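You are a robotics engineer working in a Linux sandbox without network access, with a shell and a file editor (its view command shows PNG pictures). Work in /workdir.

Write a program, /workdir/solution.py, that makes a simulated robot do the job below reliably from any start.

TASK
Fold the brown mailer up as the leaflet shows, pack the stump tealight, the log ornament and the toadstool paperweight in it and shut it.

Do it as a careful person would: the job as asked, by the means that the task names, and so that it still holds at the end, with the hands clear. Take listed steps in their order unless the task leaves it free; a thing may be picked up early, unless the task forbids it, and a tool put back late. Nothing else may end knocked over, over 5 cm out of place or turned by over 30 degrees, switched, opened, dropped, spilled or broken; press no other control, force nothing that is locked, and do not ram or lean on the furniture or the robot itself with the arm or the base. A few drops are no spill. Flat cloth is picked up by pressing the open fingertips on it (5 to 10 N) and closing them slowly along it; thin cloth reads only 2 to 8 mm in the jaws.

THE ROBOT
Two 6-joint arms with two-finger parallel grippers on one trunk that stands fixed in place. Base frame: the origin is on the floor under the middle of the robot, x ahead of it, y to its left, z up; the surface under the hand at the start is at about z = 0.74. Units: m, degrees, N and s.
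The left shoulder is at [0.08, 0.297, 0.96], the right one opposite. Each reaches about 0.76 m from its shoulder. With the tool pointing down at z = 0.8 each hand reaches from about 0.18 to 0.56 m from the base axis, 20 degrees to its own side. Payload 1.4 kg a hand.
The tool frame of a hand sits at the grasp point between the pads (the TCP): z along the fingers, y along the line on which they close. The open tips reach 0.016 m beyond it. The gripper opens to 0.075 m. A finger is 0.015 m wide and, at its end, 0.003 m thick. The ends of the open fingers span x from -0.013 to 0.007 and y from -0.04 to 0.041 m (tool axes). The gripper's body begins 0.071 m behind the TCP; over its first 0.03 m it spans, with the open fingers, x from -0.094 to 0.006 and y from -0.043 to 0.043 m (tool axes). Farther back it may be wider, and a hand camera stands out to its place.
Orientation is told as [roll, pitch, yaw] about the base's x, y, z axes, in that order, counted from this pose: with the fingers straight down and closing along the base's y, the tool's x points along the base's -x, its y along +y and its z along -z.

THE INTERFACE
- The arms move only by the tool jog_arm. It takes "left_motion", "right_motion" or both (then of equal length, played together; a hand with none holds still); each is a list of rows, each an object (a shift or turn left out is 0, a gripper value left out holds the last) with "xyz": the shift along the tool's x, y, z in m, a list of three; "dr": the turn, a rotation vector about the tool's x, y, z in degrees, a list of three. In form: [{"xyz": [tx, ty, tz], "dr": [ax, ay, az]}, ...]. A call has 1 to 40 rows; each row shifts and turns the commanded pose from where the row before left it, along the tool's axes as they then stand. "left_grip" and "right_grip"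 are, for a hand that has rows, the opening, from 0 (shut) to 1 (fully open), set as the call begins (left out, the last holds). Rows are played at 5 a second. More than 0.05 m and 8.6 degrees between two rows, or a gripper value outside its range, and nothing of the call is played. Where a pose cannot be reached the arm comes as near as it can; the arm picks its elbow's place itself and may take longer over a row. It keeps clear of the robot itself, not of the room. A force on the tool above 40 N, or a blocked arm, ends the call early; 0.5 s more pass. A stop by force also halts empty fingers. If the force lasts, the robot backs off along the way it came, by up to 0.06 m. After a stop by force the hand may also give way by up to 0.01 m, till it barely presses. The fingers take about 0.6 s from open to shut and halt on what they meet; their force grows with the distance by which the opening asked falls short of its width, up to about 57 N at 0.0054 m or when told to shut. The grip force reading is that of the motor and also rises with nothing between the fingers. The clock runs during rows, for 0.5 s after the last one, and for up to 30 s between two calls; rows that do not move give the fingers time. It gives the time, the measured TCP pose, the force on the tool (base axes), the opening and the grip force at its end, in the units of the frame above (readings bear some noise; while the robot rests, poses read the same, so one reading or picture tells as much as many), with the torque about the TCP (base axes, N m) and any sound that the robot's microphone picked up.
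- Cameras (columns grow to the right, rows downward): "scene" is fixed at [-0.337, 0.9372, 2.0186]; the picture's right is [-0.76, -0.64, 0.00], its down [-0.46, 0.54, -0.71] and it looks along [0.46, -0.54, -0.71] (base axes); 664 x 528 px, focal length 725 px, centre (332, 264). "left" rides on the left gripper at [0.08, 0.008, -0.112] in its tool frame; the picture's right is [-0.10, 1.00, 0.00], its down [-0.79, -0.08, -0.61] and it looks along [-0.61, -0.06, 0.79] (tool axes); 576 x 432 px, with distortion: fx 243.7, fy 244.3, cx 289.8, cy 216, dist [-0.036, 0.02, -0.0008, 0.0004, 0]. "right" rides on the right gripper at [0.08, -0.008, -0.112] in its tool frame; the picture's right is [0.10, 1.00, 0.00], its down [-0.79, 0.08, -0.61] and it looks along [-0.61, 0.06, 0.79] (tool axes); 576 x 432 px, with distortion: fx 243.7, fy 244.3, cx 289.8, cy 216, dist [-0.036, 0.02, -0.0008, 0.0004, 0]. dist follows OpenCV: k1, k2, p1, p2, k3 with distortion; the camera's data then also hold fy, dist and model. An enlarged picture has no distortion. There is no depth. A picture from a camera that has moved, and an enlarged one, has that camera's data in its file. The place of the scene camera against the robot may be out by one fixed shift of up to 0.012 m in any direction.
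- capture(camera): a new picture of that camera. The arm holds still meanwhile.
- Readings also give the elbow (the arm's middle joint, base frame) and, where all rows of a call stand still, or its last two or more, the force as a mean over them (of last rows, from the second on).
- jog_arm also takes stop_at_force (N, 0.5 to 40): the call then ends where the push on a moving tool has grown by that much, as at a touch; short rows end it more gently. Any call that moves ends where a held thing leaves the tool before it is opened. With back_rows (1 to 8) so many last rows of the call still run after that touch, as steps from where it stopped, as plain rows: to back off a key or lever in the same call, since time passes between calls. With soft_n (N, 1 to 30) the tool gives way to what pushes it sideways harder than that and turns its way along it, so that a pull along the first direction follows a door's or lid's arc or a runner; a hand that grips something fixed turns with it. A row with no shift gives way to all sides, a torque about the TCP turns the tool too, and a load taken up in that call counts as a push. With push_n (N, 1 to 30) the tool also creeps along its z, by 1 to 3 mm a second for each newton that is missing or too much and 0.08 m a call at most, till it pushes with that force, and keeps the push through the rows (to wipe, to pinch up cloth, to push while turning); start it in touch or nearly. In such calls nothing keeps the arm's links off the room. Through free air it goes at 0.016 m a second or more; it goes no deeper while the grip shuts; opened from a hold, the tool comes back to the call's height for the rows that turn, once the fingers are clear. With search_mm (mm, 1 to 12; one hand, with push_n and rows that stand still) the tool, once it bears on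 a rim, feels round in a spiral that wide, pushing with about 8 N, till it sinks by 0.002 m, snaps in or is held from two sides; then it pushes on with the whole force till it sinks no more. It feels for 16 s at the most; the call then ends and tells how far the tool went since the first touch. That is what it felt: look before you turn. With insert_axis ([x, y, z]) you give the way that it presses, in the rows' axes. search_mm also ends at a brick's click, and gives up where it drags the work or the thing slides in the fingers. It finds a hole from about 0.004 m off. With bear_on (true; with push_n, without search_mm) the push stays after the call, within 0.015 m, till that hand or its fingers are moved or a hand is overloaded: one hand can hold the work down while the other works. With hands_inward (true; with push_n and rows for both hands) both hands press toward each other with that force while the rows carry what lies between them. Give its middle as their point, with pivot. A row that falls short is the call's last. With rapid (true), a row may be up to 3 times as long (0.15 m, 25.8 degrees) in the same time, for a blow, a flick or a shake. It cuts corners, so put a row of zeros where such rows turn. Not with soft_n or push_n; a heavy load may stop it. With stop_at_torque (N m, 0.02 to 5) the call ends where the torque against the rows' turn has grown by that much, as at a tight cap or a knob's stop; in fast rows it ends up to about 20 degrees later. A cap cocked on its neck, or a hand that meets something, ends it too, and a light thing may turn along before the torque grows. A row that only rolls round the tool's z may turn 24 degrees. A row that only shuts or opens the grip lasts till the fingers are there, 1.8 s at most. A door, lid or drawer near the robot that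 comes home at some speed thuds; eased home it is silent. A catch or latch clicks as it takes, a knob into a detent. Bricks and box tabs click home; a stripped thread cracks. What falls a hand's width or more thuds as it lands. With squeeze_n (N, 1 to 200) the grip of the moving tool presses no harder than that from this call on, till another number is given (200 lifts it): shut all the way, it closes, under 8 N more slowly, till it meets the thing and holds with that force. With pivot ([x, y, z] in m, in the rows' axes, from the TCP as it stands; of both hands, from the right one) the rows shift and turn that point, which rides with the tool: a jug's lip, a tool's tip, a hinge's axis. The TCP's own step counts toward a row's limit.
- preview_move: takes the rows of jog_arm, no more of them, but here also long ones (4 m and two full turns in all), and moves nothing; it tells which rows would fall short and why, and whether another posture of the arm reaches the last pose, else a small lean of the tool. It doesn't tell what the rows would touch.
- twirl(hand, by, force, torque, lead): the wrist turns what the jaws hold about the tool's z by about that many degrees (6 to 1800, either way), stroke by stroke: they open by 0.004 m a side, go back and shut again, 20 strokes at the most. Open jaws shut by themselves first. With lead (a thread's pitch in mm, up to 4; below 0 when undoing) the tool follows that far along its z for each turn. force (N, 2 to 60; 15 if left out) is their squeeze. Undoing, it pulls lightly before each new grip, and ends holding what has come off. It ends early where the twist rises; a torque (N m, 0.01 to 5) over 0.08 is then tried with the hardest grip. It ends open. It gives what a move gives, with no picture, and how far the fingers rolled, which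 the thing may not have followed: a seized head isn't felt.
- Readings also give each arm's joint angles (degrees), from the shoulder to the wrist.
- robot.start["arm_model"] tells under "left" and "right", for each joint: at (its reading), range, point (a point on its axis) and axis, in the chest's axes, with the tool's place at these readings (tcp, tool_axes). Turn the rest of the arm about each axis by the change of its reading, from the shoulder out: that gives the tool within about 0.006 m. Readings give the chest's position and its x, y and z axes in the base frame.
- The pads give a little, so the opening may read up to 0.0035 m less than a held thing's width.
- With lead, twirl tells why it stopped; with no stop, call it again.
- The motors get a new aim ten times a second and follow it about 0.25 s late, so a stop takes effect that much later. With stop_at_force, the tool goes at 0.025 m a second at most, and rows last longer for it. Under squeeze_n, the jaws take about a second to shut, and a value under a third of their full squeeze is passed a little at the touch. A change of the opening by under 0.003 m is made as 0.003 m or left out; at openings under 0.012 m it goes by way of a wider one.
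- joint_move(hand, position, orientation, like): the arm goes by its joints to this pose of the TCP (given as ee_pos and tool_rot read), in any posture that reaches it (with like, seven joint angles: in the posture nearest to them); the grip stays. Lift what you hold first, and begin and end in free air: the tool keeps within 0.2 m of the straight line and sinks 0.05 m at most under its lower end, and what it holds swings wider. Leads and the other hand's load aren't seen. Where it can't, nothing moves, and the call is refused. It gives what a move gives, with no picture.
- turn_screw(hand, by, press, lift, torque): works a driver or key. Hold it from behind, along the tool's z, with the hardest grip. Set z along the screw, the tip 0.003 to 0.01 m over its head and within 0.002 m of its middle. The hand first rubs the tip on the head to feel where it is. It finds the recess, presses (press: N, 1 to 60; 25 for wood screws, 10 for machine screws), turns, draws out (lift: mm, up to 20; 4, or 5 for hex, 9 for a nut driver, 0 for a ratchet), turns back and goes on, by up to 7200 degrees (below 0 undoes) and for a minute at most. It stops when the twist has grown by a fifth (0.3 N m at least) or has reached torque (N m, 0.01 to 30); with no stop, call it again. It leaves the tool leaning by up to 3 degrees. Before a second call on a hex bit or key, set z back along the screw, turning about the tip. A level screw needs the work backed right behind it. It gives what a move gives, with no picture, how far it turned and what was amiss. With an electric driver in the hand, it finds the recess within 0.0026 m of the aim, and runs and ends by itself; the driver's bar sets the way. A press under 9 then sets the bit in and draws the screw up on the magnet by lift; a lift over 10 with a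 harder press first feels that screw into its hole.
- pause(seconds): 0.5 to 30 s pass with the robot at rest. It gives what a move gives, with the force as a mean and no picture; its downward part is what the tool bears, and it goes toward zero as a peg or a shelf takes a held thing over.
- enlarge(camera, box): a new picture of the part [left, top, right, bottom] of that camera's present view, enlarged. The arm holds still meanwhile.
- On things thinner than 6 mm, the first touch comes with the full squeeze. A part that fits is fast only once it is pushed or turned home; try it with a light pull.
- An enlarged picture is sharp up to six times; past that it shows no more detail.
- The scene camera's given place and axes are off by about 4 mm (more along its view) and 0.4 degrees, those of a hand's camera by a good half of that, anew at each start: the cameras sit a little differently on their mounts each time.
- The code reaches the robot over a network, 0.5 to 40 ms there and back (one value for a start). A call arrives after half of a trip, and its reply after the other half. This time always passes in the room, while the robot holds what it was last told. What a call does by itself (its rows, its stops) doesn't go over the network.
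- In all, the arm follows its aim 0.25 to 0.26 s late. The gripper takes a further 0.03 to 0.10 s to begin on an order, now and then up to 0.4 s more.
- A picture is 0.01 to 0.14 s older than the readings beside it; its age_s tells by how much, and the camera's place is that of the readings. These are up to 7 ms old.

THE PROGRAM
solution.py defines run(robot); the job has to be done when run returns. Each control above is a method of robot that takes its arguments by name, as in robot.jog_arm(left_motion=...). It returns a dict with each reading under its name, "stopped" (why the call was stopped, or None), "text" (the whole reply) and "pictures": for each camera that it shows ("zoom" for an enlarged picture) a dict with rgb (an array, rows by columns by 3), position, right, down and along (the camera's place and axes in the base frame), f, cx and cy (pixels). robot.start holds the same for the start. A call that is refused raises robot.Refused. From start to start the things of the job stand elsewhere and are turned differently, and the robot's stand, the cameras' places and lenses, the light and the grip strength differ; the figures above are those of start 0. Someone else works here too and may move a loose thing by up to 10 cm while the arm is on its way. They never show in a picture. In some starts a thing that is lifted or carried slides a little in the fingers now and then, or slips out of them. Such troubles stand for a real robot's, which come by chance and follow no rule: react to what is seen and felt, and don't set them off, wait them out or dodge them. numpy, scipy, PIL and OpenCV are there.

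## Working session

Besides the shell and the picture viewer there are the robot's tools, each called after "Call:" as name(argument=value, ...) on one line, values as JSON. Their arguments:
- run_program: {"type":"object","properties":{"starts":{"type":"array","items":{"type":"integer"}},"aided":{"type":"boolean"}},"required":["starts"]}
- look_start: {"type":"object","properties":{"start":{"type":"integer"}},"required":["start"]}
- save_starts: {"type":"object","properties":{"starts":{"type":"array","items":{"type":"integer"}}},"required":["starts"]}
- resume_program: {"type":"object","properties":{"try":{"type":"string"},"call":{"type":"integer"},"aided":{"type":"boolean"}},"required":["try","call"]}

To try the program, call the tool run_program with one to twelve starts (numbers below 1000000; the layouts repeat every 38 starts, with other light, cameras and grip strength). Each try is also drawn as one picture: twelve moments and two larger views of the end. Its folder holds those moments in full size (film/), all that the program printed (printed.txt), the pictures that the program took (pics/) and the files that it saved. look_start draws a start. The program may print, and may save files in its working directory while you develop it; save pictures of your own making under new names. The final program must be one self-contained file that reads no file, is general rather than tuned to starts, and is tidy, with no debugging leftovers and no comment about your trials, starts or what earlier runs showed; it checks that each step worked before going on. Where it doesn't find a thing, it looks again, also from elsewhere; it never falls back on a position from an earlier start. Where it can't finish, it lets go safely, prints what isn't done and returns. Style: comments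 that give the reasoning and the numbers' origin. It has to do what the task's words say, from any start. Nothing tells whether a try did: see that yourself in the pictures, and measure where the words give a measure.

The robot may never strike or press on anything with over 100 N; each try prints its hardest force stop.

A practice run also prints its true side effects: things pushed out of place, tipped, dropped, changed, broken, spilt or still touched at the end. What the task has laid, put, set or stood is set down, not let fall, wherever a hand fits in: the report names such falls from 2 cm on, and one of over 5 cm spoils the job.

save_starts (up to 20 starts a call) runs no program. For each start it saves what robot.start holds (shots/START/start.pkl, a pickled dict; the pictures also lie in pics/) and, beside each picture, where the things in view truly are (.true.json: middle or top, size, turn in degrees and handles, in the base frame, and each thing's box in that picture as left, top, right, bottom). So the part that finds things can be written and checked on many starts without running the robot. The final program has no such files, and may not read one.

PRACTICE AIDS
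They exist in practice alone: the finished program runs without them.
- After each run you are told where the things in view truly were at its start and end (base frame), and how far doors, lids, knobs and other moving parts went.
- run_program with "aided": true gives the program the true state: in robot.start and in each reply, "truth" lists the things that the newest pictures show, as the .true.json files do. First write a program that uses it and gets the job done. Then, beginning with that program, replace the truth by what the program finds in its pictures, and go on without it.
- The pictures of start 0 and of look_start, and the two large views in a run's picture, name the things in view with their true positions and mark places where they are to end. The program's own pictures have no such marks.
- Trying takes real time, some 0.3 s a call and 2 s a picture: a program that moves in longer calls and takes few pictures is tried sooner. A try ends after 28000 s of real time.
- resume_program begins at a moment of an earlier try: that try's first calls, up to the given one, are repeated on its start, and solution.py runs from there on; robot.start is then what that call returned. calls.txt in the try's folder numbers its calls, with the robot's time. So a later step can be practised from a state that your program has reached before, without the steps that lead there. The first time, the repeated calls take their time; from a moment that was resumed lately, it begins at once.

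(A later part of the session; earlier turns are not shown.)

Call:
run_program(starts=[1023,1024,1025,1026,1027,1028,1029,1030,1031,1032,1033,1034])

```text
start 1023: the program ran to its end; ended at 727 s after 485 calls; force stops 0; side effects: none; picture: runs/068_start1023/film.png
truly, at the start (base frame, m): brown mailer middle [0.392, 0.073, 0.741], turned -35.0 degrees; stump tealight middle [0.305, 0.376, 0.75], turned -89.0 degrees; brown mailer inside top [0.395, 0.077, 0.743], turned -35.0 degrees; log ornament middle [0.355, 0.514, 0.75], turned -166.0 degrees; toadstool paperweight middle [0.296, -0.272, 0.75], turned -147.0 degrees; brown mailer front wall middle [0.344, 0.005, 0.741], turned to 0.0 degrees (shut 90.0, open 0.0); brown mailer left front ear middle [0.252, 0.072, 0.741], turned to -0.0 degrees (shut 90.0, open 0.0); brown mailer right front ear middle [0.438, -0.059, 0.741], turned to -0.0 degrees (shut 90.0, open 0.0); brown mailer left outer wall middle [0.292, 0.144, 0.741], turned to -0.0 degrees (shut 90.0, open 0.0); brown mailer left wall top middle [0.265, 0.163, 0.741], turned to 0.0 degrees (shut 90.0, open 0.0); brown mailer left inner wall middle [0.239, 0.182, 0.741], turned to 0.0 degrees (shut 90.0, open 0.0); brown mailer left back ear middle [0.347, 0.206, 0.741], turned to 0.0 degrees (shut 90.0, open 0.0); brown mailer right outer wall middle [0.493, 0.002, 0.741], turned to -0.0 degrees (shut 90.0, open 0.0); brown mailer left lid wing middle [0.404, 0.269, 0.741], turned to 0.0 degrees (shut 90.0, open 0.0); brown mailer back wall middle [0.441, 0.142, 0.741], turned to -0.0 degrees (shut 90.0, open 0.0); brown mailer right wall top middle [0.52, -0.017, 0.741], turned to 0.0 degrees (shut 90.0, open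 0.0)
truly, at the end (base frame, m): brown mailer right wall top middle [0.431, -0.095, 0.8], turned to 92.8 degrees (shut 90.0, open 0.0); brown mailer left wall top middle [0.43, 0.085, 0.8], turned to 93.6 degrees (shut 90.0, open 0.0); brown mailer right outer wall middle [0.431, -0.099, 0.771], turned to 89.5 degrees (shut 90.0, open 0.0); brown mailer left outer wall middle [0.43, 0.088, 0.771], turned to 89.5 degrees (shut 90.0, open 0.0); brown mailer right lid wing middle [0.432, -0.085, 0.777], turned to 95.1 degrees (shut 90.0, open 0.0); brown mailer right inner wall middle [0.431, -0.092, 0.771], turned to 86.5 degrees (shut 90.0, open 0.0); brown mailer left lid wing middle [0.431, 0.075, 0.777], turned to 94.8 degrees (shut 90.0, open 0.0); brown mailer left inner wall middle [0.43, 0.081, 0.771], turned to 85.7 degrees (shut 90.0, open 0.0); brown mailer lid middle [0.431, -0.005, 0.798], turned to 91.5 degrees (shut 90.0, open 0.0); brown mailer front wall middle [0.376, -0.006, 0.771], turned to 89.3 degrees (shut 90.0, open 0.0); brown mailer tuck flap middle [0.379, -0.006, 0.77], turned to 88.1 degrees (shut 90.0, open 0.0); brown mailer back wall middle [0.484, -0.005, 0.771], turned to 91.0 degrees (shut 90.0, open 0.0); mailer leaflet middle [0.71, 0.078, 0.873], turned -93.0 degrees
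truly, parts that move: brown mailer front wall turns from 90 (shut) to 0 (open) degrees: 0 at the start, -0.2 to 145.8 on the way, 89.3 at the end; brown mailer left front ear turns from 90 (shut) to 0 (open) degrees: -0 at the start, -23.6 to 172 on the way, 89.5 at the end; brown mailer right front ear turns from 90 (shut) to 0 (open) degrees: -0 at the start, -23.6 to 172 on the way, 89.5 at the end; brown mailer left outer wall turns from 90 (shut) to 0 (open) degrees: -0 at the start, -0 to 92.5 on the way, 89.5 at the end; brown mailer left wall top turns from 90 (shut) to 0 (open) degrees: 0 at the start, -3 to 99.1 on the way, 93.6 at the end; brown mailer left inner wall turns from 90 (shut) to 0 (open) degrees: 0 at the start, -0.4 to 110.9 on the way, 85.7 at the end; brown mailer left back ear turns from 90 (shut) to 0 (open) degrees: 0 at the start, -71.4 to 172 on the way, 89.5 at the end; brown mailer right outer wall turns from 90 (shut) to 0 (open) degrees: -0 at the start, -0 to 90.5 on the way, 89.5 at the end
Done: the mailer is folded, packed and shut.

start 1024: the program ran to its end; ended at 707 s after 479 calls; force stops 0; side effects: none; picture: runs/068_start1024/film.png
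truly, at the start (base frame, m): brown mailer middle [0.349, -0.084, 0.741], turned -101.0 degrees; stump tealight middle [0.309, 0.179, 0.75], turned 81.0 degrees; brown mailer inside top [0.353, -0.084, 0.743], turned -101.0 degrees; log ornament middle [0.49, 0.219, 0.75], turned -157.0 degrees; toadstool paperweight middle [0.407, -0.386, 0.75], turned -55.0 degrees; brown mailer right front ear middle [0.247, -0.179, 0.741], turned to -0.0 degrees (shut 90.0, open 0.0); brown mailer right outer wall middle [0.325, -0.204, 0.741], turned to -0.0 degrees (shut 90.0, open 0.0); brown mailer right wall top middle [0.319, -0.236, 0.741], turned to 0.0 degrees (shut 90.0, open 0.0); brown mailer right inner wall middle [0.313, -0.268, 0.741], turned to 0.0 degrees (shut 90.0, open 0.0); brown mailer front wall middle [0.268, -0.067, 0.741], turned to 0.0 degrees (shut 90.0, open 0.0); brown mailer right back ear middle [0.408, -0.211, 0.741], turned to 0.0 degrees (shut 90.0, open 0.0); brown mailer back wall middle [0.431, -0.1, 0.741], turned to -0.0 degrees (shut 90.0, open 0.0); brown mailer right lid wing middle [0.492, -0.217, 0.741], turned to 0.0 degrees (shut 90.0, open 0.0); brown mailer left front ear middle [0.291, 0.044, 0.741], turned to -0.0 degrees (shut 90.0, open 0.0); brown mailer left outer wall middle [0.373, 0.037, 0.741], turned to -0.0 degrees (shut 90.0, open 0.0); brown mailer lid middle [0.512, -0.116, 0.741], turned to -0.0 degrees (shut 90.0, open 0.0)
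truly, at the end (base frame, m): brown mailer middle [0.438, -0.011, 0.741], turned -91.0 degrees; brown mailer right wall top middle [0.437, -0.101, 0.8], turned to 93.2 degrees (shut 90.0, open 0.0); brown mailer left wall top middle [0.439, 0.08, 0.8], turned to 93.4 degrees (shut 90.0, open 0.0); brown mailer right outer wall middle [0.437, -0.104, 0.771], turned to 89.5 degrees (shut 90.0, open 0.0); brown mailer right lid wing middle [0.438, -0.091, 0.777], turned to 94.8 degrees (shut 90.0, open 0.0); brown mailer right inner wall middle [0.437, -0.097, 0.771], turned to 86.1 degrees (shut 90.0, open 0.0); brown mailer left outer wall middle [0.439, 0.083, 0.771], turned to 89.5 degrees (shut 90.0, open 0.0); brown mailer left lid wing middle [0.439, 0.07, 0.777], turned to 94.5 degrees (shut 90.0, open 0.0); brown mailer left inner wall middle [0.439, 0.076, 0.771], turned to 85.9 degrees (shut 90.0, open 0.0); brown mailer lid middle [0.438, -0.011, 0.798], turned to 91.4 degrees (shut 90.0, open 0.0); brown mailer front wall middle [0.383, -0.01, 0.771], turned to 89.3 degrees (shut 90.0, open 0.0); brown mailer tuck flap middle [0.386, -0.01, 0.77], turned to 88.2 degrees (shut 90.0, open 0.0); brown mailer back wall middle [0.491, -0.011, 0.771], turned to 91.2 degrees (shut 90.0, open 0.0); mailer leaflet middle [0.801, -0.183, 0.873], turned -96.0 degrees
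truly, parts that move: brown mailer right front ear turns from 90 (shut) to 0 (open) degrees: -0 at the start, -31.4 to 172 on the way, 89.5 at the end; brown mailer right outer wall turns from 90 (shut) to 0 (open) degrees: -0 at the start, -0 to 95.1 on the way, 89.5 at the end; brown mailer right wall top turns from 90 (shut) to 0 (open) degrees: 0 at the start, -0.1 to 98.4 on the way, 93.2 at the end; brown mailer right inner wall turns from 90 (shut) to 0 (open) degrees: 0 at the start, 0 to 110.1 on the way, 86.1 at the end; brown mailer front wall turns from 90 (shut) to 0 (open) degrees: 0 at the start, -0.1 to 148.3 on the way, 89.3 at the end; brown mailer right back ear turns from 90 (shut) to 0 (open) degrees: 0 at the start, -67.7 to 169.3 on the way, 89.5 at the end; brown mailer back wall turns from 90 (shut) to 0 (open) degrees: -0 at the start, -0 to 158 on the way, 91.2 at the end; brown mailer right lid wing turns from 90 (shut) to 0 (open) degrees: 0 at the start, 0 to 172 on the way, 94.8 at the end
Done: the mailer is folded, packed and shut.

start 1025: the program ran to its end; ended at 743 s after 508 calls; force stops 0; side effects: none; picture: runs/068_start1025/film.png
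truly, at the start (base frame, m): brown mailer middle [0.472, 0.135, 0.741], turned -149.0 degrees; stump tealight middle [0.623, 0.387, 0.75], turned -166.0 degrees; brown mailer inside top [0.474, 0.131, 0.743], turned -149.0 degrees; log ornament middle [0.358, 0.314, 0.75], turned -39.0 degrees; toadstool paperweight middle [0.476, -0.168, 0.75], turned -41.0 degrees; brown mailer right inner wall middle [0.311, 0.038, 0.741], turned to 0.0 degrees (shut 90.0, open 0.0); brown mailer right wall top middle [0.339, 0.055, 0.741], turned to 0.0 degrees (shut 90.0, open 0.0); brown mailer right outer wall middle [0.367, 0.072, 0.741], turned to -0.0 degrees (shut 90.0, open 0.0); brown mailer right back ear middle [0.417, 0.006, 0.741], turned to 0.0 degrees (shut 90.0, open 0.0); brown mailer right front ear middle [0.333, 0.147, 0.741], turned to -0.0 degrees (shut 90.0, open 0.0); brown mailer right lid wing middle [0.468, -0.061, 0.741], turned to 0.0 degrees (shut 90.0, open 0.0); brown mailer front wall middle [0.43, 0.206, 0.741], turned to 0.0 degrees (shut 90.0, open 0.0); brown mailer back wall middle [0.515, 0.063, 0.741], turned to -0.0 degrees (shut 90.0, open 0.0); brown mailer lid middle [0.557, -0.007, 0.741], turned to -0.0 degrees (shut 90.0, open 0.0); brown mailer left front ear middle [0.528, 0.263, 0.741], turned to -0.0 degrees (shut 90.0, open 0.0); brown mailer tuck flap middle [0.597, -0.075, 0.741], turned to -0.0 degrees (shut 90.0, open 0.0)
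truly, at the end (base frame, m): brown mailer right wall top middle [0.42, -0.084, 0.8], turned to 93.1 degrees (shut 90.0, open 0.0); brown mailer left wall top middle [0.421, 0.096, 0.8], turned to 93.7 degrees (shut 90.0, open 0.0); brown mailer right outer wall middle [0.42, -0.088, 0.771], turned to 89.5 degrees (shut 90.0, open 0.0); brown mailer left outer wall middle [0.421, 0.099, 0.771], turned to 89.5 degrees (shut 90.0, open 0.0); brown mailer right lid wing middle [0.421, -0.074, 0.777], turned to 95.0 degrees (shut 90.0, open 0.0); brown mailer right inner wall middle [0.42, -0.081, 0.771], turned to 86.2 degrees (shut 90.0, open 0.0); brown mailer left lid wing middle [0.422, 0.086, 0.777], turned to 94.5 degrees (shut 90.0, open 0.0); brown mailer left inner wall middle [0.421, 0.092, 0.771], turned to 85.6 degrees (shut 90.0, open 0.0); brown mailer lid middle [0.421, 0.006, 0.798], turned to 91.5 degrees (shut 90.0, open 0.0); brown mailer front wall middle [0.366, 0.006, 0.771], turned to 89.3 degrees (shut 90.0, open 0.0); brown mailer tuck flap middle [0.369, 0.006, 0.77], turned to 88.1 degrees (shut 90.0, open 0.0); brown mailer back wall middle [0.474, 0.006, 0.771], turned to 91.0 degrees (shut 90.0, open 0.0)
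truly, parts that move: brown mailer right inner wall turns from 90 (shut) to 0 (open) degrees: 0 at the start, 0 to 110.8 on the way, 86.2 at the end; brown mailer right wall top turns from 90 (shut) to 0 (open) degrees: 0 at the start, 0 to 98.3 on the way, 93.1 at the end; brown mailer right outer wall turns from 90 (shut) to 0 (open) degrees: -0 at the start, -0 to 92.8 on the way, 89.5 at the end; brown mailer right back ear turns from 90 (shut) to 0 (open) degrees: 0 at the start, -63.1 to 166.7 on the way, 89.5 at the end; brown mailer right front ear turns from 90 (shut) to 0 (open) degrees: -0 at the start, -21.6 to 172 on the way, 89.5 at the end; brown mailer right lid wing turns from 90 (shut) to 0 (open) degrees: 0 at the start, 0 to 172 on the way, 95 at the end; brown mailer front wall turns from 90 (shut) to 0 (open) degrees: 0 at the start, -0.1 to 144.8 on the way, 89.3 at the end; brown mailer back wall turns from 90 (shut) to 0 (open) degrees: -0 at the start, -0 to 156.7 on the way, 91 at the end
Done: the mailer is folded, packed and shut.

start 1026: the program ran to its end; ended at 660 s after 443 calls; force stops 0; side effects: none; picture: runs/068_start1026/film.png
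truly, at the start (base frame, m): brown mailer middle [0.444, 0.121, 0.741], turned -66.0 degrees; stump tealight middle [0.555, 0.379, 0.75], turned -37.0 degrees; brown mailer inside top [0.448, 0.122, 0.743], turned -66.0 degrees; log ornament middle [0.369, 0.4, 0.75], turned -105.0 degrees; toadstool paperweight middle [0.46, -0.317, 0.75], turned 6.0 degrees; brown mailer left front ear middle [0.323, 0.191, 0.741], turned to -0.0 degrees (shut 90.0, open 0.0); brown mailer left wall top middle [0.381, 0.263, 0.741], turned to 0.0 degrees (shut 90.0, open 0.0); brown mailer left inner wall middle [0.368, 0.292, 0.741], turned to 0.0 degrees (shut 90.0, open 0.0); brown mailer left outer wall middle [0.394, 0.233, 0.741], turned to -0.0 degrees (shut 90.0, open 0.0); brown mailer left back ear middle [0.473, 0.258, 0.741], turned to 0.0 degrees (shut 90.0, open 0.0); brown mailer front wall middle [0.368, 0.087, 0.741], turned to 0.0 degrees (shut 90.0, open 0.0); brown mailer right front ear middle [0.416, -0.017, 0.741], turned to -0.0 degrees (shut 90.0, open 0.0); brown mailer back wall middle [0.521, 0.155, 0.741], turned to -0.0 degrees (shut 90.0, open 0.0); brown mailer left lid wing middle [0.554, 0.283, 0.741], turned to 0.0 degrees (shut 90.0, open 0.0); brown mailer right outer wall middle [0.495, 0.008, 0.741], turned to -0.0 degrees (shut 90.0, open 0.0); brown mailer right wall top middle [0.508, -0.022, 0.741], turned to 0.0 degrees (shut 90.0, open 0.0)
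truly, at the end (base frame, m): brown mailer right wall top middle [0.428, -0.095, 0.8], turned to 93.0 degrees (shut 90.0, open 0.0); brown mailer left wall top middle [0.426, 0.085, 0.8], turned to 93.5 degrees (shut 90.0, open 0.0); brown mailer right outer wall middle [0.428, -0.098, 0.771], turned to 89.5 degrees (shut 90.0, open 0.0); brown mailer left outer wall middle [0.426, 0.089, 0.771], turned to 89.5 degrees (shut 90.0, open 0.0); brown mailer right lid wing middle [0.429, -0.085, 0.777], turned to 95.0 degrees (shut 90.0, open 0.0); brown mailer right inner wall middle [0.428, -0.091, 0.771], turned to 86.3 degrees (shut 90.0, open 0.0); brown mailer left lid wing middle [0.427, 0.075, 0.777], turned to 94.8 degrees (shut 90.0, open 0.0); brown mailer left inner wall middle [0.426, 0.082, 0.771], turned to 85.8 degrees (shut 90.0, open 0.0); brown mailer lid middle [0.427, -0.005, 0.798], turned to 91.4 degrees (shut 90.0, open 0.0); brown mailer front wall middle [0.372, -0.006, 0.771], turned to 89.3 degrees (shut 90.0, open 0.0); brown mailer tuck flap middle [0.375, -0.006, 0.77], turned to 88.1 degrees (shut 90.0, open 0.0); brown mailer back wall middle [0.48, -0.004, 0.771], turned to 91.1 degrees (shut 90.0, open 0.0)
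truly, parts that move: brown mailer left front ear turns from 90 (shut) to 0 (open) degrees: -0 at the start, -21 to 172 on the way, 89.5 at the end; brown mailer left wall top turns from 90 (shut) to 0 (open) degrees: 0 at the start, 0 to 99.1 on the way, 93.5 at the end; brown mailer left inner wall turns from 90 (shut) to 0 (open) degrees: 0 at the start, 0 to 111 on the way, 85.8 at the end; brown mailer left outer wall turns from 90 (shut) to 0 (open) degrees: -0 at the start, -0 to 97.4 on the way, 89.5 at the end; brown mailer left back ear turns from 90 (shut) to 0 (open) degrees: 0 at the start, -70.5 to 172 on the way, 89.5 at the end; brown mailer front wall turns from 90 (shut) to 0 (open) degrees: 0 at the start, -0.1 to 144.7 on the way, 89.3 at the end; brown mailer right front ear turns from 90 (shut) to 0 (open) degrees: -0 at the start, -21 to 172 on the way, 89.5 at the end; brown mailer back wall turns from 90 (shut) to 0 (open) degrees: -0 at the start, -0 to 159.1 on the way, 91.1 at the end
Done: the mailer is folded, packed and shut.

start 1027: the program ran to its end; ended at 713 s after 481 calls; force stops 0; side effects: none; picture: runs/068_start1027/film.png
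truly, at the start (base frame, m): brown mailer middle [0.456, 0.078, 0.741], turned -111.0 degrees; stump tealight middle [0.373, 0.433, 0.75], turned 106.0 degrees; brown mailer inside top [0.46, 0.076, 0.743], turned -111.0 degrees; log ornament middle [0.462, 0.455, 0.75], turned 41.0 degrees; toadstool paperweight middle [0.452, -0.186, 0.75], turned -81.0 degrees; resin scale middle [0.48, -0.67, 0.887], turned -90.0 degrees; brown mailer left front ear middle [0.421, 0.214, 0.741], turned to -0.0 degrees (shut 90.0, open 0.0); brown mailer front wall middle [0.378, 0.108, 0.741], turned to -0.0 degrees (shut 90.0, open 0.0); brown mailer left outer wall middle [0.501, 0.192, 0.741], turned to -0.0 degrees (shut 90.0, open 0.0); brown mailer left wall top middle [0.513, 0.223, 0.741], turned to 0.0 degrees (shut 90.0, open 0.0); brown mailer left inner wall middle [0.525, 0.253, 0.741], turned to 0.0 degrees (shut 90.0, open 0.0); brown mailer right inner wall middle [0.387, -0.097, 0.741], turned to 0.0 degrees (shut 90.0, open 0.0); brown mailer right front ear middle [0.338, 0.002, 0.741], turned to -0.0 degrees (shut 90.0, open 0.0); brown mailer right wall top middle [0.399, -0.067, 0.741], turned to 0.0 degrees (shut 90.0, open 0.0); brown mailer left back ear middle [0.574, 0.154, 0.741], turned to 0.0 degrees (shut 90.0, open 0.0); brown mailer right outer wall middle [0.411, -0.037, 0.741], turned to -0.0 degrees (shut 90.0, open 0.0)
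truly, at the end (base frame, m): brown mailer left wall top middle [0.445, 0.085, 0.8], turned to 93.4 degrees (shut 90.0, open 0.0); brown mailer right wall top middle [0.436, -0.095, 0.8], turned to 93.2 degrees (shut 90.0, open 0.0); brown mailer left outer wall middle [0.445, 0.088, 0.771], turned to 89.5 degrees (shut 90.0, open 0.0); brown mailer right outer wall middle [0.436, -0.098, 0.771], turned to 89.5 degrees (shut 90.0, open 0.0); brown mailer left lid wing middle [0.445, 0.075, 0.777], turned to 95.0 degrees (shut 90.0, open 0.0); brown mailer left inner wall middle [0.445, 0.081, 0.771], turned to 85.9 degrees (shut 90.0, open 0.0); brown mailer right lid wing middle [0.438, -0.085, 0.777], turned to 94.4 degrees (shut 90.0, open 0.0); brown mailer right inner wall middle [0.436, -0.091, 0.771], turned to 86.1 degrees (shut 90.0, open 0.0); brown mailer lid middle [0.441, -0.005, 0.798], turned to 91.4 degrees (shut 90.0, open 0.0); brown mailer front wall middle [0.386, -0.003, 0.771], turned to 89.3 degrees (shut 90.0, open 0.0); brown mailer tuck flap middle [0.389, -0.003, 0.77], turned to 88.2 degrees (shut 90.0, open 0.0); brown mailer back wall middle [0.494, -0.008, 0.771], turned to 91.1 degrees (shut 90.0, open 0.0)
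truly, parts that move: brown mailer left front ear turns from 90 (shut) to 0 (open) degrees: -0 at the start, -31.4 to 172 on the way, 89.5 at the end; brown mailer front wall turns from 90 (shut) to 0 (open) degrees: -0 at the start, -0 to 148.2 on the way, 89.3 at the end; brown mailer left outer wall turns from 90 (shut) to 0 (open) degrees: -0 at the start, -0 to 91.5 on the way, 89.5 at the end; brown mailer left wall top turns from 90 (shut) to 0 (open) degrees: 0 at the start, 0 to 98.8 on the way, 93.4 at the end; brown mailer left inner wall turns from 90 (shut) to 0 (open) degrees: 0 at the start, 0 to 111.8 on the way, 85.9 at the end; brown mailer right inner wall turns from 90 (shut) to 0 (open) degrees: 0 at the start, 0 to 110.1 on the way, 86.1 at the end; brown mailer right front ear turns from 90 (shut) to 0 (open) degrees: -0 at the start, -31.4 to 172 on the way, 89.5 at the end; brown mailer right wall top turns from 90 (shut) to 0 (open) degrees: 0 at the start, 0 to 98.9 on the way, 93.2 at the end
Done: the mailer is folded, packed and shut.

start 1028: the program ran to its end; ended at 790 s after 536 calls; force stops 0; side effects: none; picture: runs/068_start1028/film.png
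truly, at the start (base frame, m): brown mailer middle [0.539, -0.048, 0.741], turned 108.0 degrees; stump tealight middle [0.37, 0.099, 0.75], turned -112.0 degrees; brown mailer inside top [0.536, -0.05, 0.743], turned 108.0 degrees; log ornament middle [0.362, 0.329, 0.75], turned 146.0 degrees; toadstool paperweight middle [0.458, -0.311, 0.75], turned -73.0 degrees; brown mailer tuck flap middle [0.308, -0.123, 0.741], turned to -0.0 degrees (shut 90.0, open 0.0); brown mailer lid middle [0.382, -0.099, 0.741], turned to -0.0 degrees (shut 90.0, open 0.0); brown mailer right lid wing middle [0.35, -0.001, 0.741], turned to 0.0 degrees (shut 90.0, open 0.0); brown mailer left lid wing middle [0.413, -0.198, 0.741], turned to 0.0 degrees (shut 90.0, open 0.0); brown mailer back wall middle [0.46, -0.074, 0.741], turned to -0.0 degrees (shut 90.0, open 0.0); brown mailer right back ear middle [0.426, 0.035, 0.741], turned to 0.0 degrees (shut 90.0, open 0.0); brown mailer left back ear middle [0.496, -0.182, 0.741], turned to 0.0 degrees (shut 90.0, open 0.0); brown mailer right inner wall middle [0.482, 0.131, 0.741], turned to 0.0 degrees (shut 90.0, open 0.0); brown mailer right wall top middle [0.492, 0.1, 0.741], turned to 0.0 degrees (shut 90.0, open 0.0); brown mailer right outer wall middle [0.502, 0.069, 0.741], turned to -0.0 degrees (shut 90.0, open 0.0); brown mailer left outer wall middle [0.577, -0.165, 0.741], turned to -0.0 degrees (shut 90.0, open 0.0)
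truly, at the end (base frame, m): brown mailer right wall top middle [0.428, -0.079, 0.8], turned to 92.4 degrees (shut 90.0, open 0.0); brown mailer left wall top middle [0.436, 0.101, 0.8], turned to 93.4 degrees (shut 90.0, open 0.0); brown mailer right outer wall middle [0.428, -0.082, 0.771], turned to 89.5 degrees (shut 90.0, open 0.0); brown mailer right lid wing middle [0.429, -0.069, 0.777], turned to 95.2 degrees (shut 90.0, open 0.0); brown mailer right inner wall middle [0.428, -0.075, 0.771], turned to 86.9 degrees (shut 90.0, open 0.0); brown mailer left outer wall middle [0.436, 0.104, 0.771], turned to 89.5 degrees (shut 90.0, open 0.0); brown mailer left lid wing middle [0.436, 0.091, 0.777], turned to 95.3 degrees (shut 90.0, open 0.0); brown mailer left inner wall middle [0.435, 0.097, 0.771], turned to 85.9 degrees (shut 90.0, open 0.0); brown mailer lid middle [0.432, 0.011, 0.798], turned to 91.4 degrees (shut 90.0, open 0.0); brown mailer front wall middle [0.377, 0.013, 0.771], turned to 89.2 degrees (shut 90.0, open 0.0); brown mailer tuck flap middle [0.38, 0.013, 0.77], turned to 88.2 degrees (shut 90.0, open 0.0); brown mailer back wall middle [0.485, 0.009, 0.771], turned to 91.1 degrees (shut 90.0, open 0.0)
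truly, parts that move: brown mailer tuck flap turns from 90 (shut) to 0 (open) degrees: -0 at the start, -0.1 to 126.9 on the way, 88.2 at the end; brown mailer lid turns from 90 (shut) to 0 (open) degrees: -0 at the start, -35.4 to 91.4 on the way, 91.4 at the end; brown mailer right lid wing turns from 90 (shut) to 0 (open) degrees: 0 at the start, 0 to 172 on the way, 95.2 at the end; brown mailer left lid wing turns from 90 (shut) to 0 (open) degrees: 0 at the start, 0 to 172 on the way, 95.3 at the end; brown mailer back wall turns from 90 (shut) to 0 (open) degrees: -0 at the start, -0.1 to 157.1 on the way, 91.1 at the end; brown mailer right back ear turns from 90 (shut) to 0 (open) degrees: 0 at the start, -64.6 to 165.2 on the way, 89.5 at the end; brown mailer left back ear turns from 90 (shut) to 0 (open) degrees: 0 at the start, -64.6 to 172 on the way, 89.5 at the end; brown mailer right inner wall turns from 90 (shut) to 0 (open) degrees: 0 at the start, 0 to 119.9 on the way, 86.9 at the end
Done: the mailer is folded, packed and shut.

start 1029: the program ran to its end; ended at 735 s after 497 calls; force stops 0; side effects: none; picture: runs/068_start1029/film.png
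truly, at the start (base frame, m): brown mailer middle [0.379, -0.12, 0.741], turned -118.0 degrees; stump tealight middle [0.267, 0.058, 0.75], turned 12.0 degrees; brown mailer inside top [0.383, -0.122, 0.743], turned -118.0 degrees; log ornament middle [0.314, 0.325, 0.75], turned 37.0 degrees; toadstool paperweight middle [0.33, -0.46, 0.75], turned -46.0 degrees; brown mailer left front ear middle [0.361, 0.019, 0.741], turned to -0.0 degrees (shut 90.0, open 0.0); brown mailer right wall top middle [0.306, -0.257, 0.741], turned to 0.0 degrees (shut 90.0, open 0.0); brown mailer right outer wall middle [0.321, -0.228, 0.741], turned to -0.0 degrees (shut 90.0, open 0.0); brown mailer front wall middle [0.306, -0.081, 0.741], turned to 0.0 degrees (shut 90.0, open 0.0); brown mailer right inner wall middle [0.29, -0.286, 0.741], turned to 0.0 degrees (shut 90.0, open 0.0); brown mailer right front ear middle [0.253, -0.181, 0.741], turned to -0.0 degrees (shut 90.0, open 0.0); brown mailer right back ear middle [0.398, -0.259, 0.741], turned to 0.0 degrees (shut 90.0, open 0.0); brown mailer left outer wall middle [0.437, -0.012, 0.741], turned to -0.0 degrees (shut 90.0, open 0.0); brown mailer left wall top middle [0.453, 0.017, 0.741], turned to 0.0 degrees (shut 90.0, open 0.0); brown mailer left inner wall middle [0.468, 0.046, 0.741], turned to 0.0 degrees (shut 90.0, open 0.0); brown mailer back wall middle [0.453, -0.16, 0.741], turned to -0.0 degrees (shut 90.0, open 0.0)
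truly, at the end (base frame, m): brown mailer right wall top middle [0.432, -0.094, 0.8], turned to 93.1 degrees (shut 90.0, open 0.0); brown mailer left wall top middle [0.431, 0.086, 0.8], turned to 93.6 degrees (shut 90.0, open 0.0); brown mailer right outer wall middle [0.432, -0.098, 0.771], turned to 89.5 degrees (shut 90.0, open 0.0); brown mailer left outer wall middle [0.431, 0.089, 0.771], turned to 89.5 degrees (shut 90.0, open 0.0); brown mailer right lid wing middle [0.432, -0.084, 0.777], turned to 95.1 degrees (shut 90.0, open 0.0); brown mailer right inner wall middle [0.432, -0.09, 0.771], turned to 86.2 degrees (shut 90.0, open 0.0); brown mailer left lid wing middle [0.432, 0.076, 0.777], turned to 95.0 degrees (shut 90.0, open 0.0); brown mailer left inner wall middle [0.431, 0.082, 0.771], turned to 85.7 degrees (shut 90.0, open 0.0); brown mailer lid middle [0.432, -0.004, 0.798], turned to 91.4 degrees (shut 90.0, open 0.0); brown mailer front wall middle [0.377, -0.004, 0.771], turned to 89.3 degrees (shut 90.0, open 0.0); brown mailer tuck flap middle [0.38, -0.004, 0.77], turned to 88.2 degrees (shut 90.0, open 0.0); brown mailer back wall middle [0.485, -0.004, 0.771], turned to 91.2 degrees (shut 90.0, open 0.0); mailer leaflet middle [0.711, 0.075, 0.873], turned -77.0 degrees
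truly, parts that move: brown mailer left front ear turns from 90 (shut) to 0 (open) degrees: -0 at the start, -16.2 to 172 on the way, 89.5 at the end; brown mailer right wall top turns from 90 (shut) to 0 (open) degrees: 0 at the start, -6.4 to 99.1 on the way, 93.1 at the end; brown mailer right outer wall turns from 90 (shut) to 0 (open) degrees: -0 at the start, -0 to 95.1 on the way, 89.5 at the end; brown mailer front wall turns from 90 (shut) to 0 (open) degrees: 0 at the start, -1.4 to 142.7 on the way, 89.3 at the end; brown mailer right inner wall turns from 90 (shut) to 0 (open) degrees: 0 at the start, -0.5 to 109.8 on the way, 86.2 at the end; brown mailer right front ear turns from 90 (shut) to 0 (open) degrees: -0 at the start, -16.2 to 172 on the way, 89.5 at the end; brown mailer right back ear turns from 90 (shut) to 0 (open) degrees: 0 at the start, -58.6 to 172 on the way, 89.5 at the end; brown mailer left outer wall turns from 90 (shut) to 0 (open) degrees: -0 at the start, -0 to 92.6 on the way, 89.5 at the end
Done: the mailer is folded, packed and shut.

start 1030: the program ran to its end; ended at 780 s after 517 calls; force stops 0; side effects: none; picture: runs/068_start1030/film.png
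truly, at the start (base frame, m): brown mailer middle [0.323, 0.084, 0.741], turned -30.0 degrees; stump tealight middle [0.328, 0.38, 0.75], turned 110.0 degrees; brown mailer inside top [0.325, 0.088, 0.743], turned -30.0 degrees; log ornament middle [0.243, 0.308, 0.75], turned 117.0 degrees; toadstool paperweight middle [0.321, -0.295, 0.75], turned -4.0 degrees; brown mailer front wall middle [0.281, 0.013, 0.741], turned to 0.0 degrees (shut 90.0, open 0.0); brown mailer right front ear middle [0.38, -0.044, 0.741], turned to -0.0 degrees (shut 90.0, open 0.0); brown mailer left front ear middle [0.184, 0.071, 0.741], turned to -0.0 degrees (shut 90.0, open 0.0); brown mailer right outer wall middle [0.429, 0.022, 0.741], turned to -0.0 degrees (shut 90.0, open 0.0); brown mailer left outer wall middle [0.217, 0.146, 0.741], turned to -0.0 degrees (shut 90.0, open 0.0); brown mailer left lid wing middle [0.317, 0.28, 0.741], turned to 0.0 degrees (shut 90.0, open 0.0); brown mailer left back ear middle [0.266, 0.213, 0.741], turned to 0.0 degrees (shut 90.0, open 0.0); brown mailer right wall top middle [0.458, 0.006, 0.741], turned to 0.0 degrees (shut 90.0, open 0.0); brown mailer back wall middle [0.365, 0.157, 0.741], turned to -0.0 degrees (shut 90.0, open 0.0); brown mailer left wall top middle [0.188, 0.163, 0.741], turned to -0.0 degrees (shut 90.0, open 0.0); brown mailer right inner wall middle [0.485, -0.01, 0.741], turned to 0.0 degrees (shut 90.0, open 0.0)
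truly, at the end (base frame, m): brown mailer right wall top middle [0.43, -0.091, 0.8], turned to 92.8 degrees (shut 90.0, open 0.0); brown mailer left wall top middle [0.43, 0.089, 0.8], turned to 93.8 degrees (shut 90.0, open 0.0); brown mailer right outer wall middle [0.43, -0.094, 0.771], turned to 89.5 degrees (shut 90.0, open 0.0); brown mailer left outer wall middle [0.43, 0.093, 0.771], turned to 89.5 degrees (shut 90.0, open 0.0); brown mailer right lid wing middle [0.431, -0.081, 0.777], turned to 94.7 degrees (shut 90.0, open 0.0); brown mailer right inner wall middle [0.43, -0.087, 0.771], turned to 86.5 degrees (shut 90.0, open 0.0); brown mailer left lid wing middle [0.431, 0.08, 0.777], turned to 94.6 degrees (shut 90.0, open 0.0); brown mailer left inner wall middle [0.43, 0.086, 0.771], turned to 85.5 degrees (shut 90.0, open 0.0); brown mailer lid middle [0.431, -0.001, 0.798], turned to 91.4 degrees (shut 90.0, open 0.0); brown mailer front wall middle [0.376, -0.001, 0.771], turned to 89.3 degrees (shut 90.0, open 0.0); brown mailer tuck flap middle [0.379, -0.001, 0.77], turned to 88.1 degrees (shut 90.0, open 0.0); brown mailer back wall middle [0.484, -0.001, 0.771], turned to 91.1 degrees (shut 90.0, open 0.0); mailer leaflet middle [0.689, -0.038, 0.873], turned -95.0 degrees
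truly, parts that move: brown mailer front wall turns from 90 (shut) to 0 (open) degrees: 0 at the start, 0 to 144.6 on the way, 89.3 at the end; brown mailer right front ear turns from 90 (shut) to 0 (open) degrees: -0 at the start, -21.1 to 172 on the way, 89.5 at the end; brown mailer left front ear turns from 90 (shut) to 0 (open) degrees: -0 at the start, -21.1 to 172 on the way, 89.5 at the end; brown mailer right outer wall turns from 90 (shut) to 0 (open) degrees: -0 at the start, -0 to 90.5 on the way, 89.5 at the end; brown mailer left outer wall turns from 90 (shut) to 0 (open) degrees: -0 at the start, -0 to 92.3 on the way, 89.5 at the end; brown mailer left lid wing turns from 90 (shut) to 0 (open) degrees: 0 at the start, 0 to 172 on the way, 94.6 at the end; brown mailer left back ear turns from 90 (shut) to 0 (open) degrees: 0 at the start, -65 to 172 on the way, 89.5 at the end; brown mailer right wall top turns from 90 (shut) to 0 (open) degrees: 0 at the start, 0 to 98.2 on the way, 92.8 at the end
Done: the mailer is folded, packed and shut.

start 1031: the program ran to its end; ended at 779 s after 530 calls; force stops 0; side effects: none; picture: runs/068_start1031/film.png
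truly, at the start (base frame, m): brown mailer middle [0.431, 0.027, 0.741], turned -107.0 degrees; stump tealight middle [0.391, 0.279, 0.75], turned -1.0 degrees; brown mailer inside top [0.435, 0.026, 0.743], turned -107.0 degrees; log ornament middle [0.63, 0.201, 0.75], turned -147.0 degrees; toadstool paperweight middle [0.419, -0.331, 0.75], turned -12.0 degrees; brown mailer right front ear middle [0.319, -0.057, 0.741], turned to -0.0 degrees (shut 90.0, open 0.0); brown mailer left front ear middle [0.387, 0.16, 0.741], turned to -0.0 degrees (shut 90.0, open 0.0); brown mailer front wall middle [0.352, 0.052, 0.741], turned to 0.0 degrees (shut 90.0, open 0.0); brown mailer right wall top middle [0.385, -0.121, 0.741], turned to 0.0 degrees (shut 90.0, open 0.0); brown mailer right outer wall middle [0.395, -0.09, 0.741], turned to -0.0 degrees (shut 90.0, open 0.0); brown mailer right inner wall middle [0.375, -0.152, 0.741], turned to 0.0 degrees (shut 90.0, open 0.0); brown mailer left outer wall middle [0.468, 0.145, 0.741], turned to -0.0 degrees (shut 90.0, open 0.0); brown mailer left wall top middle [0.478, 0.176, 0.741], turned to 0.0 degrees (shut 90.0, open 0.0); brown mailer left inner wall middle [0.488, 0.207, 0.741], turned to 0.0 degrees (shut 90.0, open 0.0); brown mailer right back ear middle [0.476, -0.106, 0.741], turned to 0.0 degrees (shut 90.0, open 0.0); brown mailer left back ear middle [0.544, 0.111, 0.741], turned to 0.0 degrees (shut 90.0, open 0.0)
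truly, at the end (base frame, m): brown mailer right wall top middle [0.435, -0.084, 0.8], turned to 92.7 degrees (shut 90.0, open 0.0); brown mailer left wall top middle [0.432, 0.097, 0.8], turned to 93.1 degrees (shut 90.0, open 0.0); brown mailer right outer wall middle [0.435, -0.087, 0.771], turned to 89.5 degrees (shut 90.0, open 0.0); brown mailer left outer wall middle [0.431, 0.1, 0.771], turned to 89.5 degrees (shut 90.0, open 0.0); brown mailer right lid wing middle [0.436, -0.073, 0.777], turned to 95.2 degrees (shut 90.0, open 0.0); brown mailer right inner wall middle [0.435, -0.08, 0.771], turned to 86.6 degrees (shut 90.0, open 0.0); brown mailer left lid wing middle [0.433, 0.087, 0.777], turned to 94.8 degrees (shut 90.0, open 0.0); brown mailer left inner wall middle [0.432, 0.093, 0.771], turned to 86.2 degrees (shut 90.0, open 0.0); brown mailer lid middle [0.434, 0.007, 0.798], turned to 91.4 degrees (shut 90.0, open 0.0); brown mailer front wall middle [0.379, 0.005, 0.771], turned to 89.3 degrees (shut 90.0, open 0.0); brown mailer tuck flap middle [0.382, 0.006, 0.77], turned to 88.1 degrees (shut 90.0, open 0.0); brown mailer back wall middle [0.487, 0.008, 0.771], turned to 91.1 degrees (shut 90.0, open 0.0)
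truly, parts that move: brown mailer right front ear turns from 90 (shut) to 0 (open) degrees: -0 at the start, -29.3 to 172 on the way, 89.5 at the end; brown mailer left front ear turns from 90 (shut) to 0 (open) degrees: -0 at the start, -29.3 to 172 on the way, 89.5 at the end; brown mailer front wall turns from 90 (shut) to 0 (open) degrees: 0 at the start, -0.1 to 147.7 on the way, 89.3 at the end; brown mailer right wall top turns from 90 (shut) to 0 (open) degrees: 0 at the start, 0 to 97.6 on the way, 92.7 at the end; brown mailer right outer wall turns from 90 (shut) to 0 (open) degrees: -0 at the start, -0 to 92.9 on the way, 89.5 at the end; brown mailer right inner wall turns from 90 (shut) to 0 (open) degrees: 0 at the start, 0 to 110.7 on the way, 86.6 at the end; brown mailer left outer wall turns from 90 (shut) to 0 (open) degrees: -0 at the start, -0 to 92.1 on the way, 89.5 at the end; brown mailer left wall top turns from 90 (shut) to 0 (open) degrees: 0 at the start, 0 to 99.2 on the way, 93.1 at the end
Done: the mailer is folded, packed and shut.

start 1032: the program ran to its end; ended at 778 s after 533 calls; force stops 1, the hardest at 40 N; side effects: none; picture: runs/068_start1032/film.png
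truly, at the start (base frame, m): brown mailer middle [0.319, -0.148, 0.741], turned -53.0 degrees; stump tealight middle [0.359, 0.133, 0.75], turned -81.0 degrees; brown mailer inside top [0.322, -0.145, 0.743], turned -53.0 degrees; log ornament middle [0.292, 0.24, 0.75], turned -110.0 degrees; toadstool paperweight middle [0.267, -0.382, 0.75], turned 165.0 degrees; brown mailer right wall top middle [0.413, -0.272, 0.741], turned to 0.0 degrees (shut 90.0, open 0.0); brown mailer right outer wall middle [0.393, -0.246, 0.741], turned to -0.0 degrees (shut 90.0, open 0.0); brown mailer right inner wall middle [0.432, -0.298, 0.741], turned to 0.0 degrees (shut 90.0, open 0.0); brown mailer right front ear middle [0.322, -0.288, 0.741], turned to -0.0 degrees (shut 90.0, open 0.0); brown mailer left lid wing middle [0.389, 0.035, 0.741], turned to 0.0 degrees (shut 90.0, open 0.0); brown mailer left back ear middle [0.316, -0.008, 0.741], turned to 0.0 degrees (shut 90.0, open 0.0); brown mailer right back ear middle [0.453, -0.189, 0.741], turned to 0.0 degrees (shut 90.0, open 0.0); brown mailer left inner wall middle [0.206, 0.003, 0.741], turned to 0.0 degrees (shut 90.0, open 0.0); brown mailer left wall top middle [0.225, -0.023, 0.741], turned to 0.0 degrees (shut 90.0, open 0.0); brown mailer front wall middle [0.252, -0.198, 0.741], turned to 0.0 degrees (shut 90.0, open 0.0); brown mailer left outer wall middle [0.245, -0.049, 0.741], turned to -0.0 degrees (shut 90.0, open 0.0)
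truly, at the end (base frame, m): brown mailer right wall top middle [0.425, -0.092, 0.8], turned to 92.4 degrees (shut 90.0, open 0.0); brown mailer left wall top middle [0.428, 0.088, 0.8], turned to 93.1 degrees (shut 90.0, open 0.0); brown mailer right outer wall middle [0.425, -0.096, 0.771], turned to 89.5 degrees (shut 90.0, open 0.0); brown mailer left outer wall middle [0.428, 0.091, 0.771], turned to 89.5 degrees (shut 90.0, open 0.0); brown mailer right lid wing middle [0.426, -0.082, 0.777], turned to 94.4 degrees (shut 90.0, open 0.0); brown mailer right inner wall middle [0.425, -0.088, 0.771], turned to 86.9 degrees (shut 90.0, open 0.0); brown mailer left lid wing middle [0.429, 0.078, 0.777], turned to 94.5 degrees (shut 90.0, open 0.0); brown mailer left inner wall middle [0.428, 0.084, 0.771], turned to 86.2 degrees (shut 90.0, open 0.0); brown mailer lid middle [0.427, -0.002, 0.798], turned to 91.4 degrees (shut 90.0, open 0.0); brown mailer front wall middle [0.372, -0.001, 0.771], turned to 89.3 degrees (shut 90.0, open 0.0); brown mailer tuck flap middle [0.375, -0.001, 0.77], turned to 88.1 degrees (shut 90.0, open 0.0); brown mailer back wall middle [0.48, -0.003, 0.771], turned to 91.1 degrees (shut 90.0, open 0.0); mailer leaflet middle [0.695, -0.037, 0.873], turned -96.0 degrees
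truly, parts that move: brown mailer right wall top turns from 90 (shut) to 0 (open) degrees: 0 at the start, -0.4 to 95 on the way, 92.4 at the end; brown mailer right outer wall turns from 90 (shut) to 0 (open) degrees: -0 at the start, -0 to 95.9 on the way, 89.5 at the end; brown mailer right inner wall turns from 90 (shut) to 0 (open) degrees: 0 at the start, 0 to 111.5 on the way, 86.9 at the end; brown mailer right front ear turns from 90 (shut) to 0 (open) degrees: -0 at the start, -18.1 to 172 on the way, 89.5 at the end; brown mailer left lid wing turns from 90 (shut) to 0 (open) degrees: 0 at the start, 0 to 172 on the way, 94.5 at the end; brown mailer left back ear turns from 90 (shut) to 0 (open) degrees: 0 at the start, -60.8 to 172 on the way, 89.5 at the end; brown mailer right back ear turns from 90 (shut) to 0 (open) degrees: 0 at the start, -60.8 to 162 on the way, 89.5 at the end; brown mailer left inner wall turns from 90 (shut) to 0 (open) degrees: 0 at the start, -0.4 to 111.4 on the way, 86.2 at the end
Done: the mailer is folded, packed and shut.

start 1033: the program ran to its end; ended at 750 s after 505 calls; force stops 0; side effects: none; picture: runs/068_start1033/film.png
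truly, at the start (base frame, m): brown mailer middle [0.275, 0.159, 0.741], turned -118.0 degrees; stump tealight middle [0.494, 0.328, 0.75], turned -33.0 degrees; brown mailer inside top [0.279, 0.157, 0.743], turned -118.0 degrees; log ornament middle [0.381, 0.455, 0.75], turned -158.0 degrees; toadstool paperweight middle [0.313, -0.093, 0.75], turned 3.0 degrees; brown mailer right back ear middle [0.294, 0.02, 0.741], turned to 0.0 degrees (shut 90.0, open 0.0); brown mailer right outer wall middle [0.217, 0.05, 0.741], turned to -0.0 degrees (shut 90.0, open 0.0); brown mailer left front ear middle [0.256, 0.297, 0.741], turned to -0.0 degrees (shut 90.0, open 0.0); brown mailer left wall top middle [0.348, 0.296, 0.741], turned to 0.0 degrees (shut 90.0, open 0.0); brown mailer right wall top middle [0.202, 0.021, 0.741], turned to 0.0 degrees (shut 90.0, open 0.0); brown mailer left outer wall middle [0.333, 0.267, 0.741], turned to -0.0 degrees (shut 90.0, open 0.0); brown mailer left inner wall middle [0.363, 0.325, 0.741], turned to 0.0 degrees (shut 90.0, open 0.0); brown mailer right inner wall middle [0.187, -0.008, 0.741], turned to 0.0 degrees (shut 90.0, open 0.0); brown mailer back wall middle [0.349, 0.119, 0.741], turned to -0.0 degrees (shut 90.0, open 0.0); brown mailer right lid wing middle [0.373, -0.011, 0.741], turned to 0.0 degrees (shut 90.0, open 0.0); brown mailer right front ear middle [0.149, 0.097, 0.741], turned to -0.0 degrees (shut 90.0, open 0.0)
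truly, at the end (base frame, m): brown mailer middle [0.444, -0.008, 0.741], turned -91.0 degrees; brown mailer left wall top middle [0.445, 0.082, 0.8], turned to 93.5 degrees (shut 90.0, open 0.0); brown mailer right wall top middle [0.442, -0.098, 0.8], turned to 93.0 degrees (shut 90.0, open 0.0); brown mailer left outer wall middle [0.445, 0.085, 0.771], turned to 89.5 degrees (shut 90.0, open 0.0); brown mailer right outer wall middle [0.442, -0.102, 0.771], turned to 89.5 degrees (shut 90.0, open 0.0); brown mailer left lid wing middle [0.446, 0.072, 0.777], turned to 94.6 degrees (shut 90.0, open 0.0); brown mailer left inner wall middle [0.445, 0.078, 0.771], turned to 85.8 degrees (shut 90.0, open 0.0); brown mailer right lid wing middle [0.443, -0.088, 0.777], turned to 95.1 degrees (shut 90.0, open 0.0); brown mailer right inner wall middle [0.442, -0.094, 0.771], turned to 86.3 degrees (shut 90.0, open 0.0); brown mailer lid middle [0.444, -0.008, 0.798], turned to 91.4 degrees (shut 90.0, open 0.0); brown mailer front wall middle [0.389, -0.007, 0.771], turned to 89.3 degrees (shut 90.0, open 0.0); brown mailer tuck flap middle [0.392, -0.007, 0.77], turned to 88.2 degrees (shut 90.0, open 0.0); brown mailer back wall middle [0.497, -0.009, 0.771], turned to 91.1 degrees (shut 90.0, open 0.0); mailer leaflet middle [0.704, 0.05, 0.873], turned -91.0 degrees
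truly, parts that move: brown mailer right back ear turns from 90 (shut) to 0 (open) degrees: 0 at the start, -54.5 to 171.4 on the way, 89.5 at the end; brown mailer right outer wall turns from 90 (shut) to 0 (open) degrees: -0 at the start, -0 to 93.8 on the way, 89.5 at the end; brown mailer left front ear turns from 90 (shut) to 0 (open) degrees: -0 at the start, -26 to 172 on the way, 89.5 at the end; brown mailer left wall top turns from 90 (shut) to 0 (open) degrees: 0 at the start, 0 to 98.5 on the way, 93.5 at the end; brown mailer right wall top turns from 90 (shut) to 0 (open) degrees: 0 at the start, -3.8 to 98.2 on the way, 93 at the end; brown mailer left outer wall turns from 90 (shut) to 0 (open) degrees: -0 at the start, -0 to 94.1 on the way, 89.5 at the end; brown mailer left inner wall turns from 90 (shut) to 0 (open) degrees: 0 at the start, 0 to 110.8 on the way, 85.8 at the end; brown mailer right inner wall turns from 90 (shut) to 0 (open) degrees: 0 at the start, -0.4 to 111.2 on the way, 86.3 at the end
Done: the mailer is folded, packed and shut.

start 1034: the program ran to its end; ended at 730 s after 501 calls; force stops 0; side effects: none; picture: runs/068_start1034/film.png
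truly, at the start (base frame, m): brown mailer middle [0.365, 0.035, 0.741], turned -84.0 degrees; stump tealight middle [0.314, 0.386, 0.75], turned 125.0 degrees; brown mailer inside top [0.369, 0.035, 0.743], turned -84.0 degrees; log ornament middle [0.247, 0.288, 0.75], turned 57.0 degrees; toadstool paperweight middle [0.338, -0.29, 0.75], turned -94.0 degrees; brown mailer right front ear middle [0.295, -0.087, 0.741], turned to -0.0 degrees (shut 90.0, open 0.0); brown mailer right outer wall middle [0.377, -0.088, 0.741], turned to -0.0 degrees (shut 90.0, open 0.0); brown mailer right wall top middle [0.381, -0.12, 0.741], turned to 0.0 degrees (shut 90.0, open 0.0); brown mailer right inner wall middle [0.384, -0.152, 0.741], turned to 0.0 degrees (shut 90.0, open 0.0); brown mailer front wall middle [0.282, 0.026, 0.741], turned to 0.0 degrees (shut 90.0, open 0.0); brown mailer right back ear middle [0.458, -0.07, 0.741], turned to 0.0 degrees (shut 90.0, open 0.0); brown mailer back wall middle [0.448, 0.043, 0.741], turned to -0.0 degrees (shut 90.0, open 0.0); brown mailer left inner wall middle [0.345, 0.222, 0.741], turned to 0.0 degrees (shut 90.0, open 0.0); brown mailer left wall top middle [0.349, 0.19, 0.741], turned to 0.0 degrees (shut 90.0, open 0.0); brown mailer left outer wall middle [0.352, 0.157, 0.741], turned to -0.0 degrees (shut 90.0, open 0.0); brown mailer left front ear middle [0.271, 0.139, 0.741], turned to -0.0 degrees (shut 90.0, open 0.0)
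truly, at the end (base frame, m): brown mailer right wall top middle [0.435, -0.089, 0.8], turned to 92.6 degrees (shut 90.0, open 0.0); brown mailer left wall top middle [0.437, 0.091, 0.8], turned to 93.7 degrees (shut 90.0, open 0.0); brown mailer right outer wall middle [0.435, -0.093, 0.771], turned to 89.5 degrees (shut 90.0, open 0.0); brown mailer left outer wall middle [0.437, 0.095, 0.771], turned to 89.5 degrees (shut 90.0, open 0.0); brown mailer right lid wing middle [0.436, -0.079, 0.777], turned to 95.0 degrees (shut 90.0, open 0.0); brown mailer right inner wall middle [0.435, -0.085, 0.771], turned to 86.7 degrees (shut 90.0, open 0.0); brown mailer left lid wing middle [0.438, 0.081, 0.777], turned to 94.5 degrees (shut 90.0, open 0.0); brown mailer left inner wall middle [0.437, 0.087, 0.771], turned to 85.6 degrees (shut 90.0, open 0.0); brown mailer lid middle [0.437, 0.001, 0.798], turned to 91.4 degrees (shut 90.0, open 0.0); brown mailer front wall middle [0.382, 0.002, 0.771], turned to 89.3 degrees (shut 90.0, open 0.0); brown mailer tuck flap middle [0.385, 0.002, 0.77], turned to 88.2 degrees (shut 90.0, open 0.0); brown mailer back wall middle [0.49, 0.0, 0.771], turned to 91.1 degrees (shut 90.0, open 0.0); mailer leaflet middle [0.76, 0.081, 0.873], turned -93.0 degrees
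truly, parts that move: brown mailer right front ear turns from 90 (shut) to 0 (open) degrees: -0 at the start, -24.4 to 172 on the way, 89.5 at the end; brown mailer right outer wall turns from 90 (shut) to 0 (open) degrees: -0 at the start, -0 to 96 on the way, 89.5 at the end; brown mailer right wall top turns from 90 (shut) to 0 (open) degrees: 0 at the start, -0.2 to 99.1 on the way, 92.6 at the end; brown mailer right inner wall turns from 90 (shut) to 0 (open) degrees: 0 at the start, 0 to 111.1 on the way, 86.7 at the end; brown mailer front wall turns from 90 (shut) to 0 (open) degrees: 0 at the start, -0.1 to 145.8 on the way, 89.3 at the end; brown mailer right back ear turns from 90 (shut) to 0 (open) degrees: 0 at the start, -69.9 to 168.3 on the way, 89.5 at the end; brown mailer back wall turns from 90 (shut) to 0 (open) degrees: -0 at the start, -0 to 158.8 on the way, 91.1 at the end; brown mailer left inner wall turns from 90 (shut) to 0 (open) degrees: 0 at the start, 0 to 110.7 on the way, 85.6 at the end
Done: the mailer is folded, packed and shut.
```

```bash
cd /workdir; cat > t19.py <<'E'
import sys,glob,cv2,numpy as np,json
rows=[]
for d in sorted(glob.glob('runs/%s_start*'%sys.argv[1])):
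    t=[]
    for cam,k in (('left',-2),('right',-2),('zoom',-1)):
        f=sorted(glob.glob(d+'/pics/*_%s.png'%cam))[k]; im=cv2.imread(f)
        im=im[30:250,150:430] if cam!='zoom' else im[130:440,130:525]
        im=cv2.resize(im,(280,220),interpolation=cv2.INTER_AREA); im=(255*(im/255.)**.65).astype(np.uint8)
        cv2.putText(im,d[14:]+' '+f.split('/')[-1][:-4],(4,14),0,.45,(0,255,255),1); t.append(im)
    rows.append(np.hstack(t))
n=len(rows)//2
cv2.imwrite('v/a.png',np.hstack([np.vstack(rows[:n]),np.vstack(rows[n:])]))
E
python3 t19.py 068; cat runs/068_start*/printed.txt | sort | uniq -c
```

```text
     12 Done: the mailer is folded, packed and shut.
```

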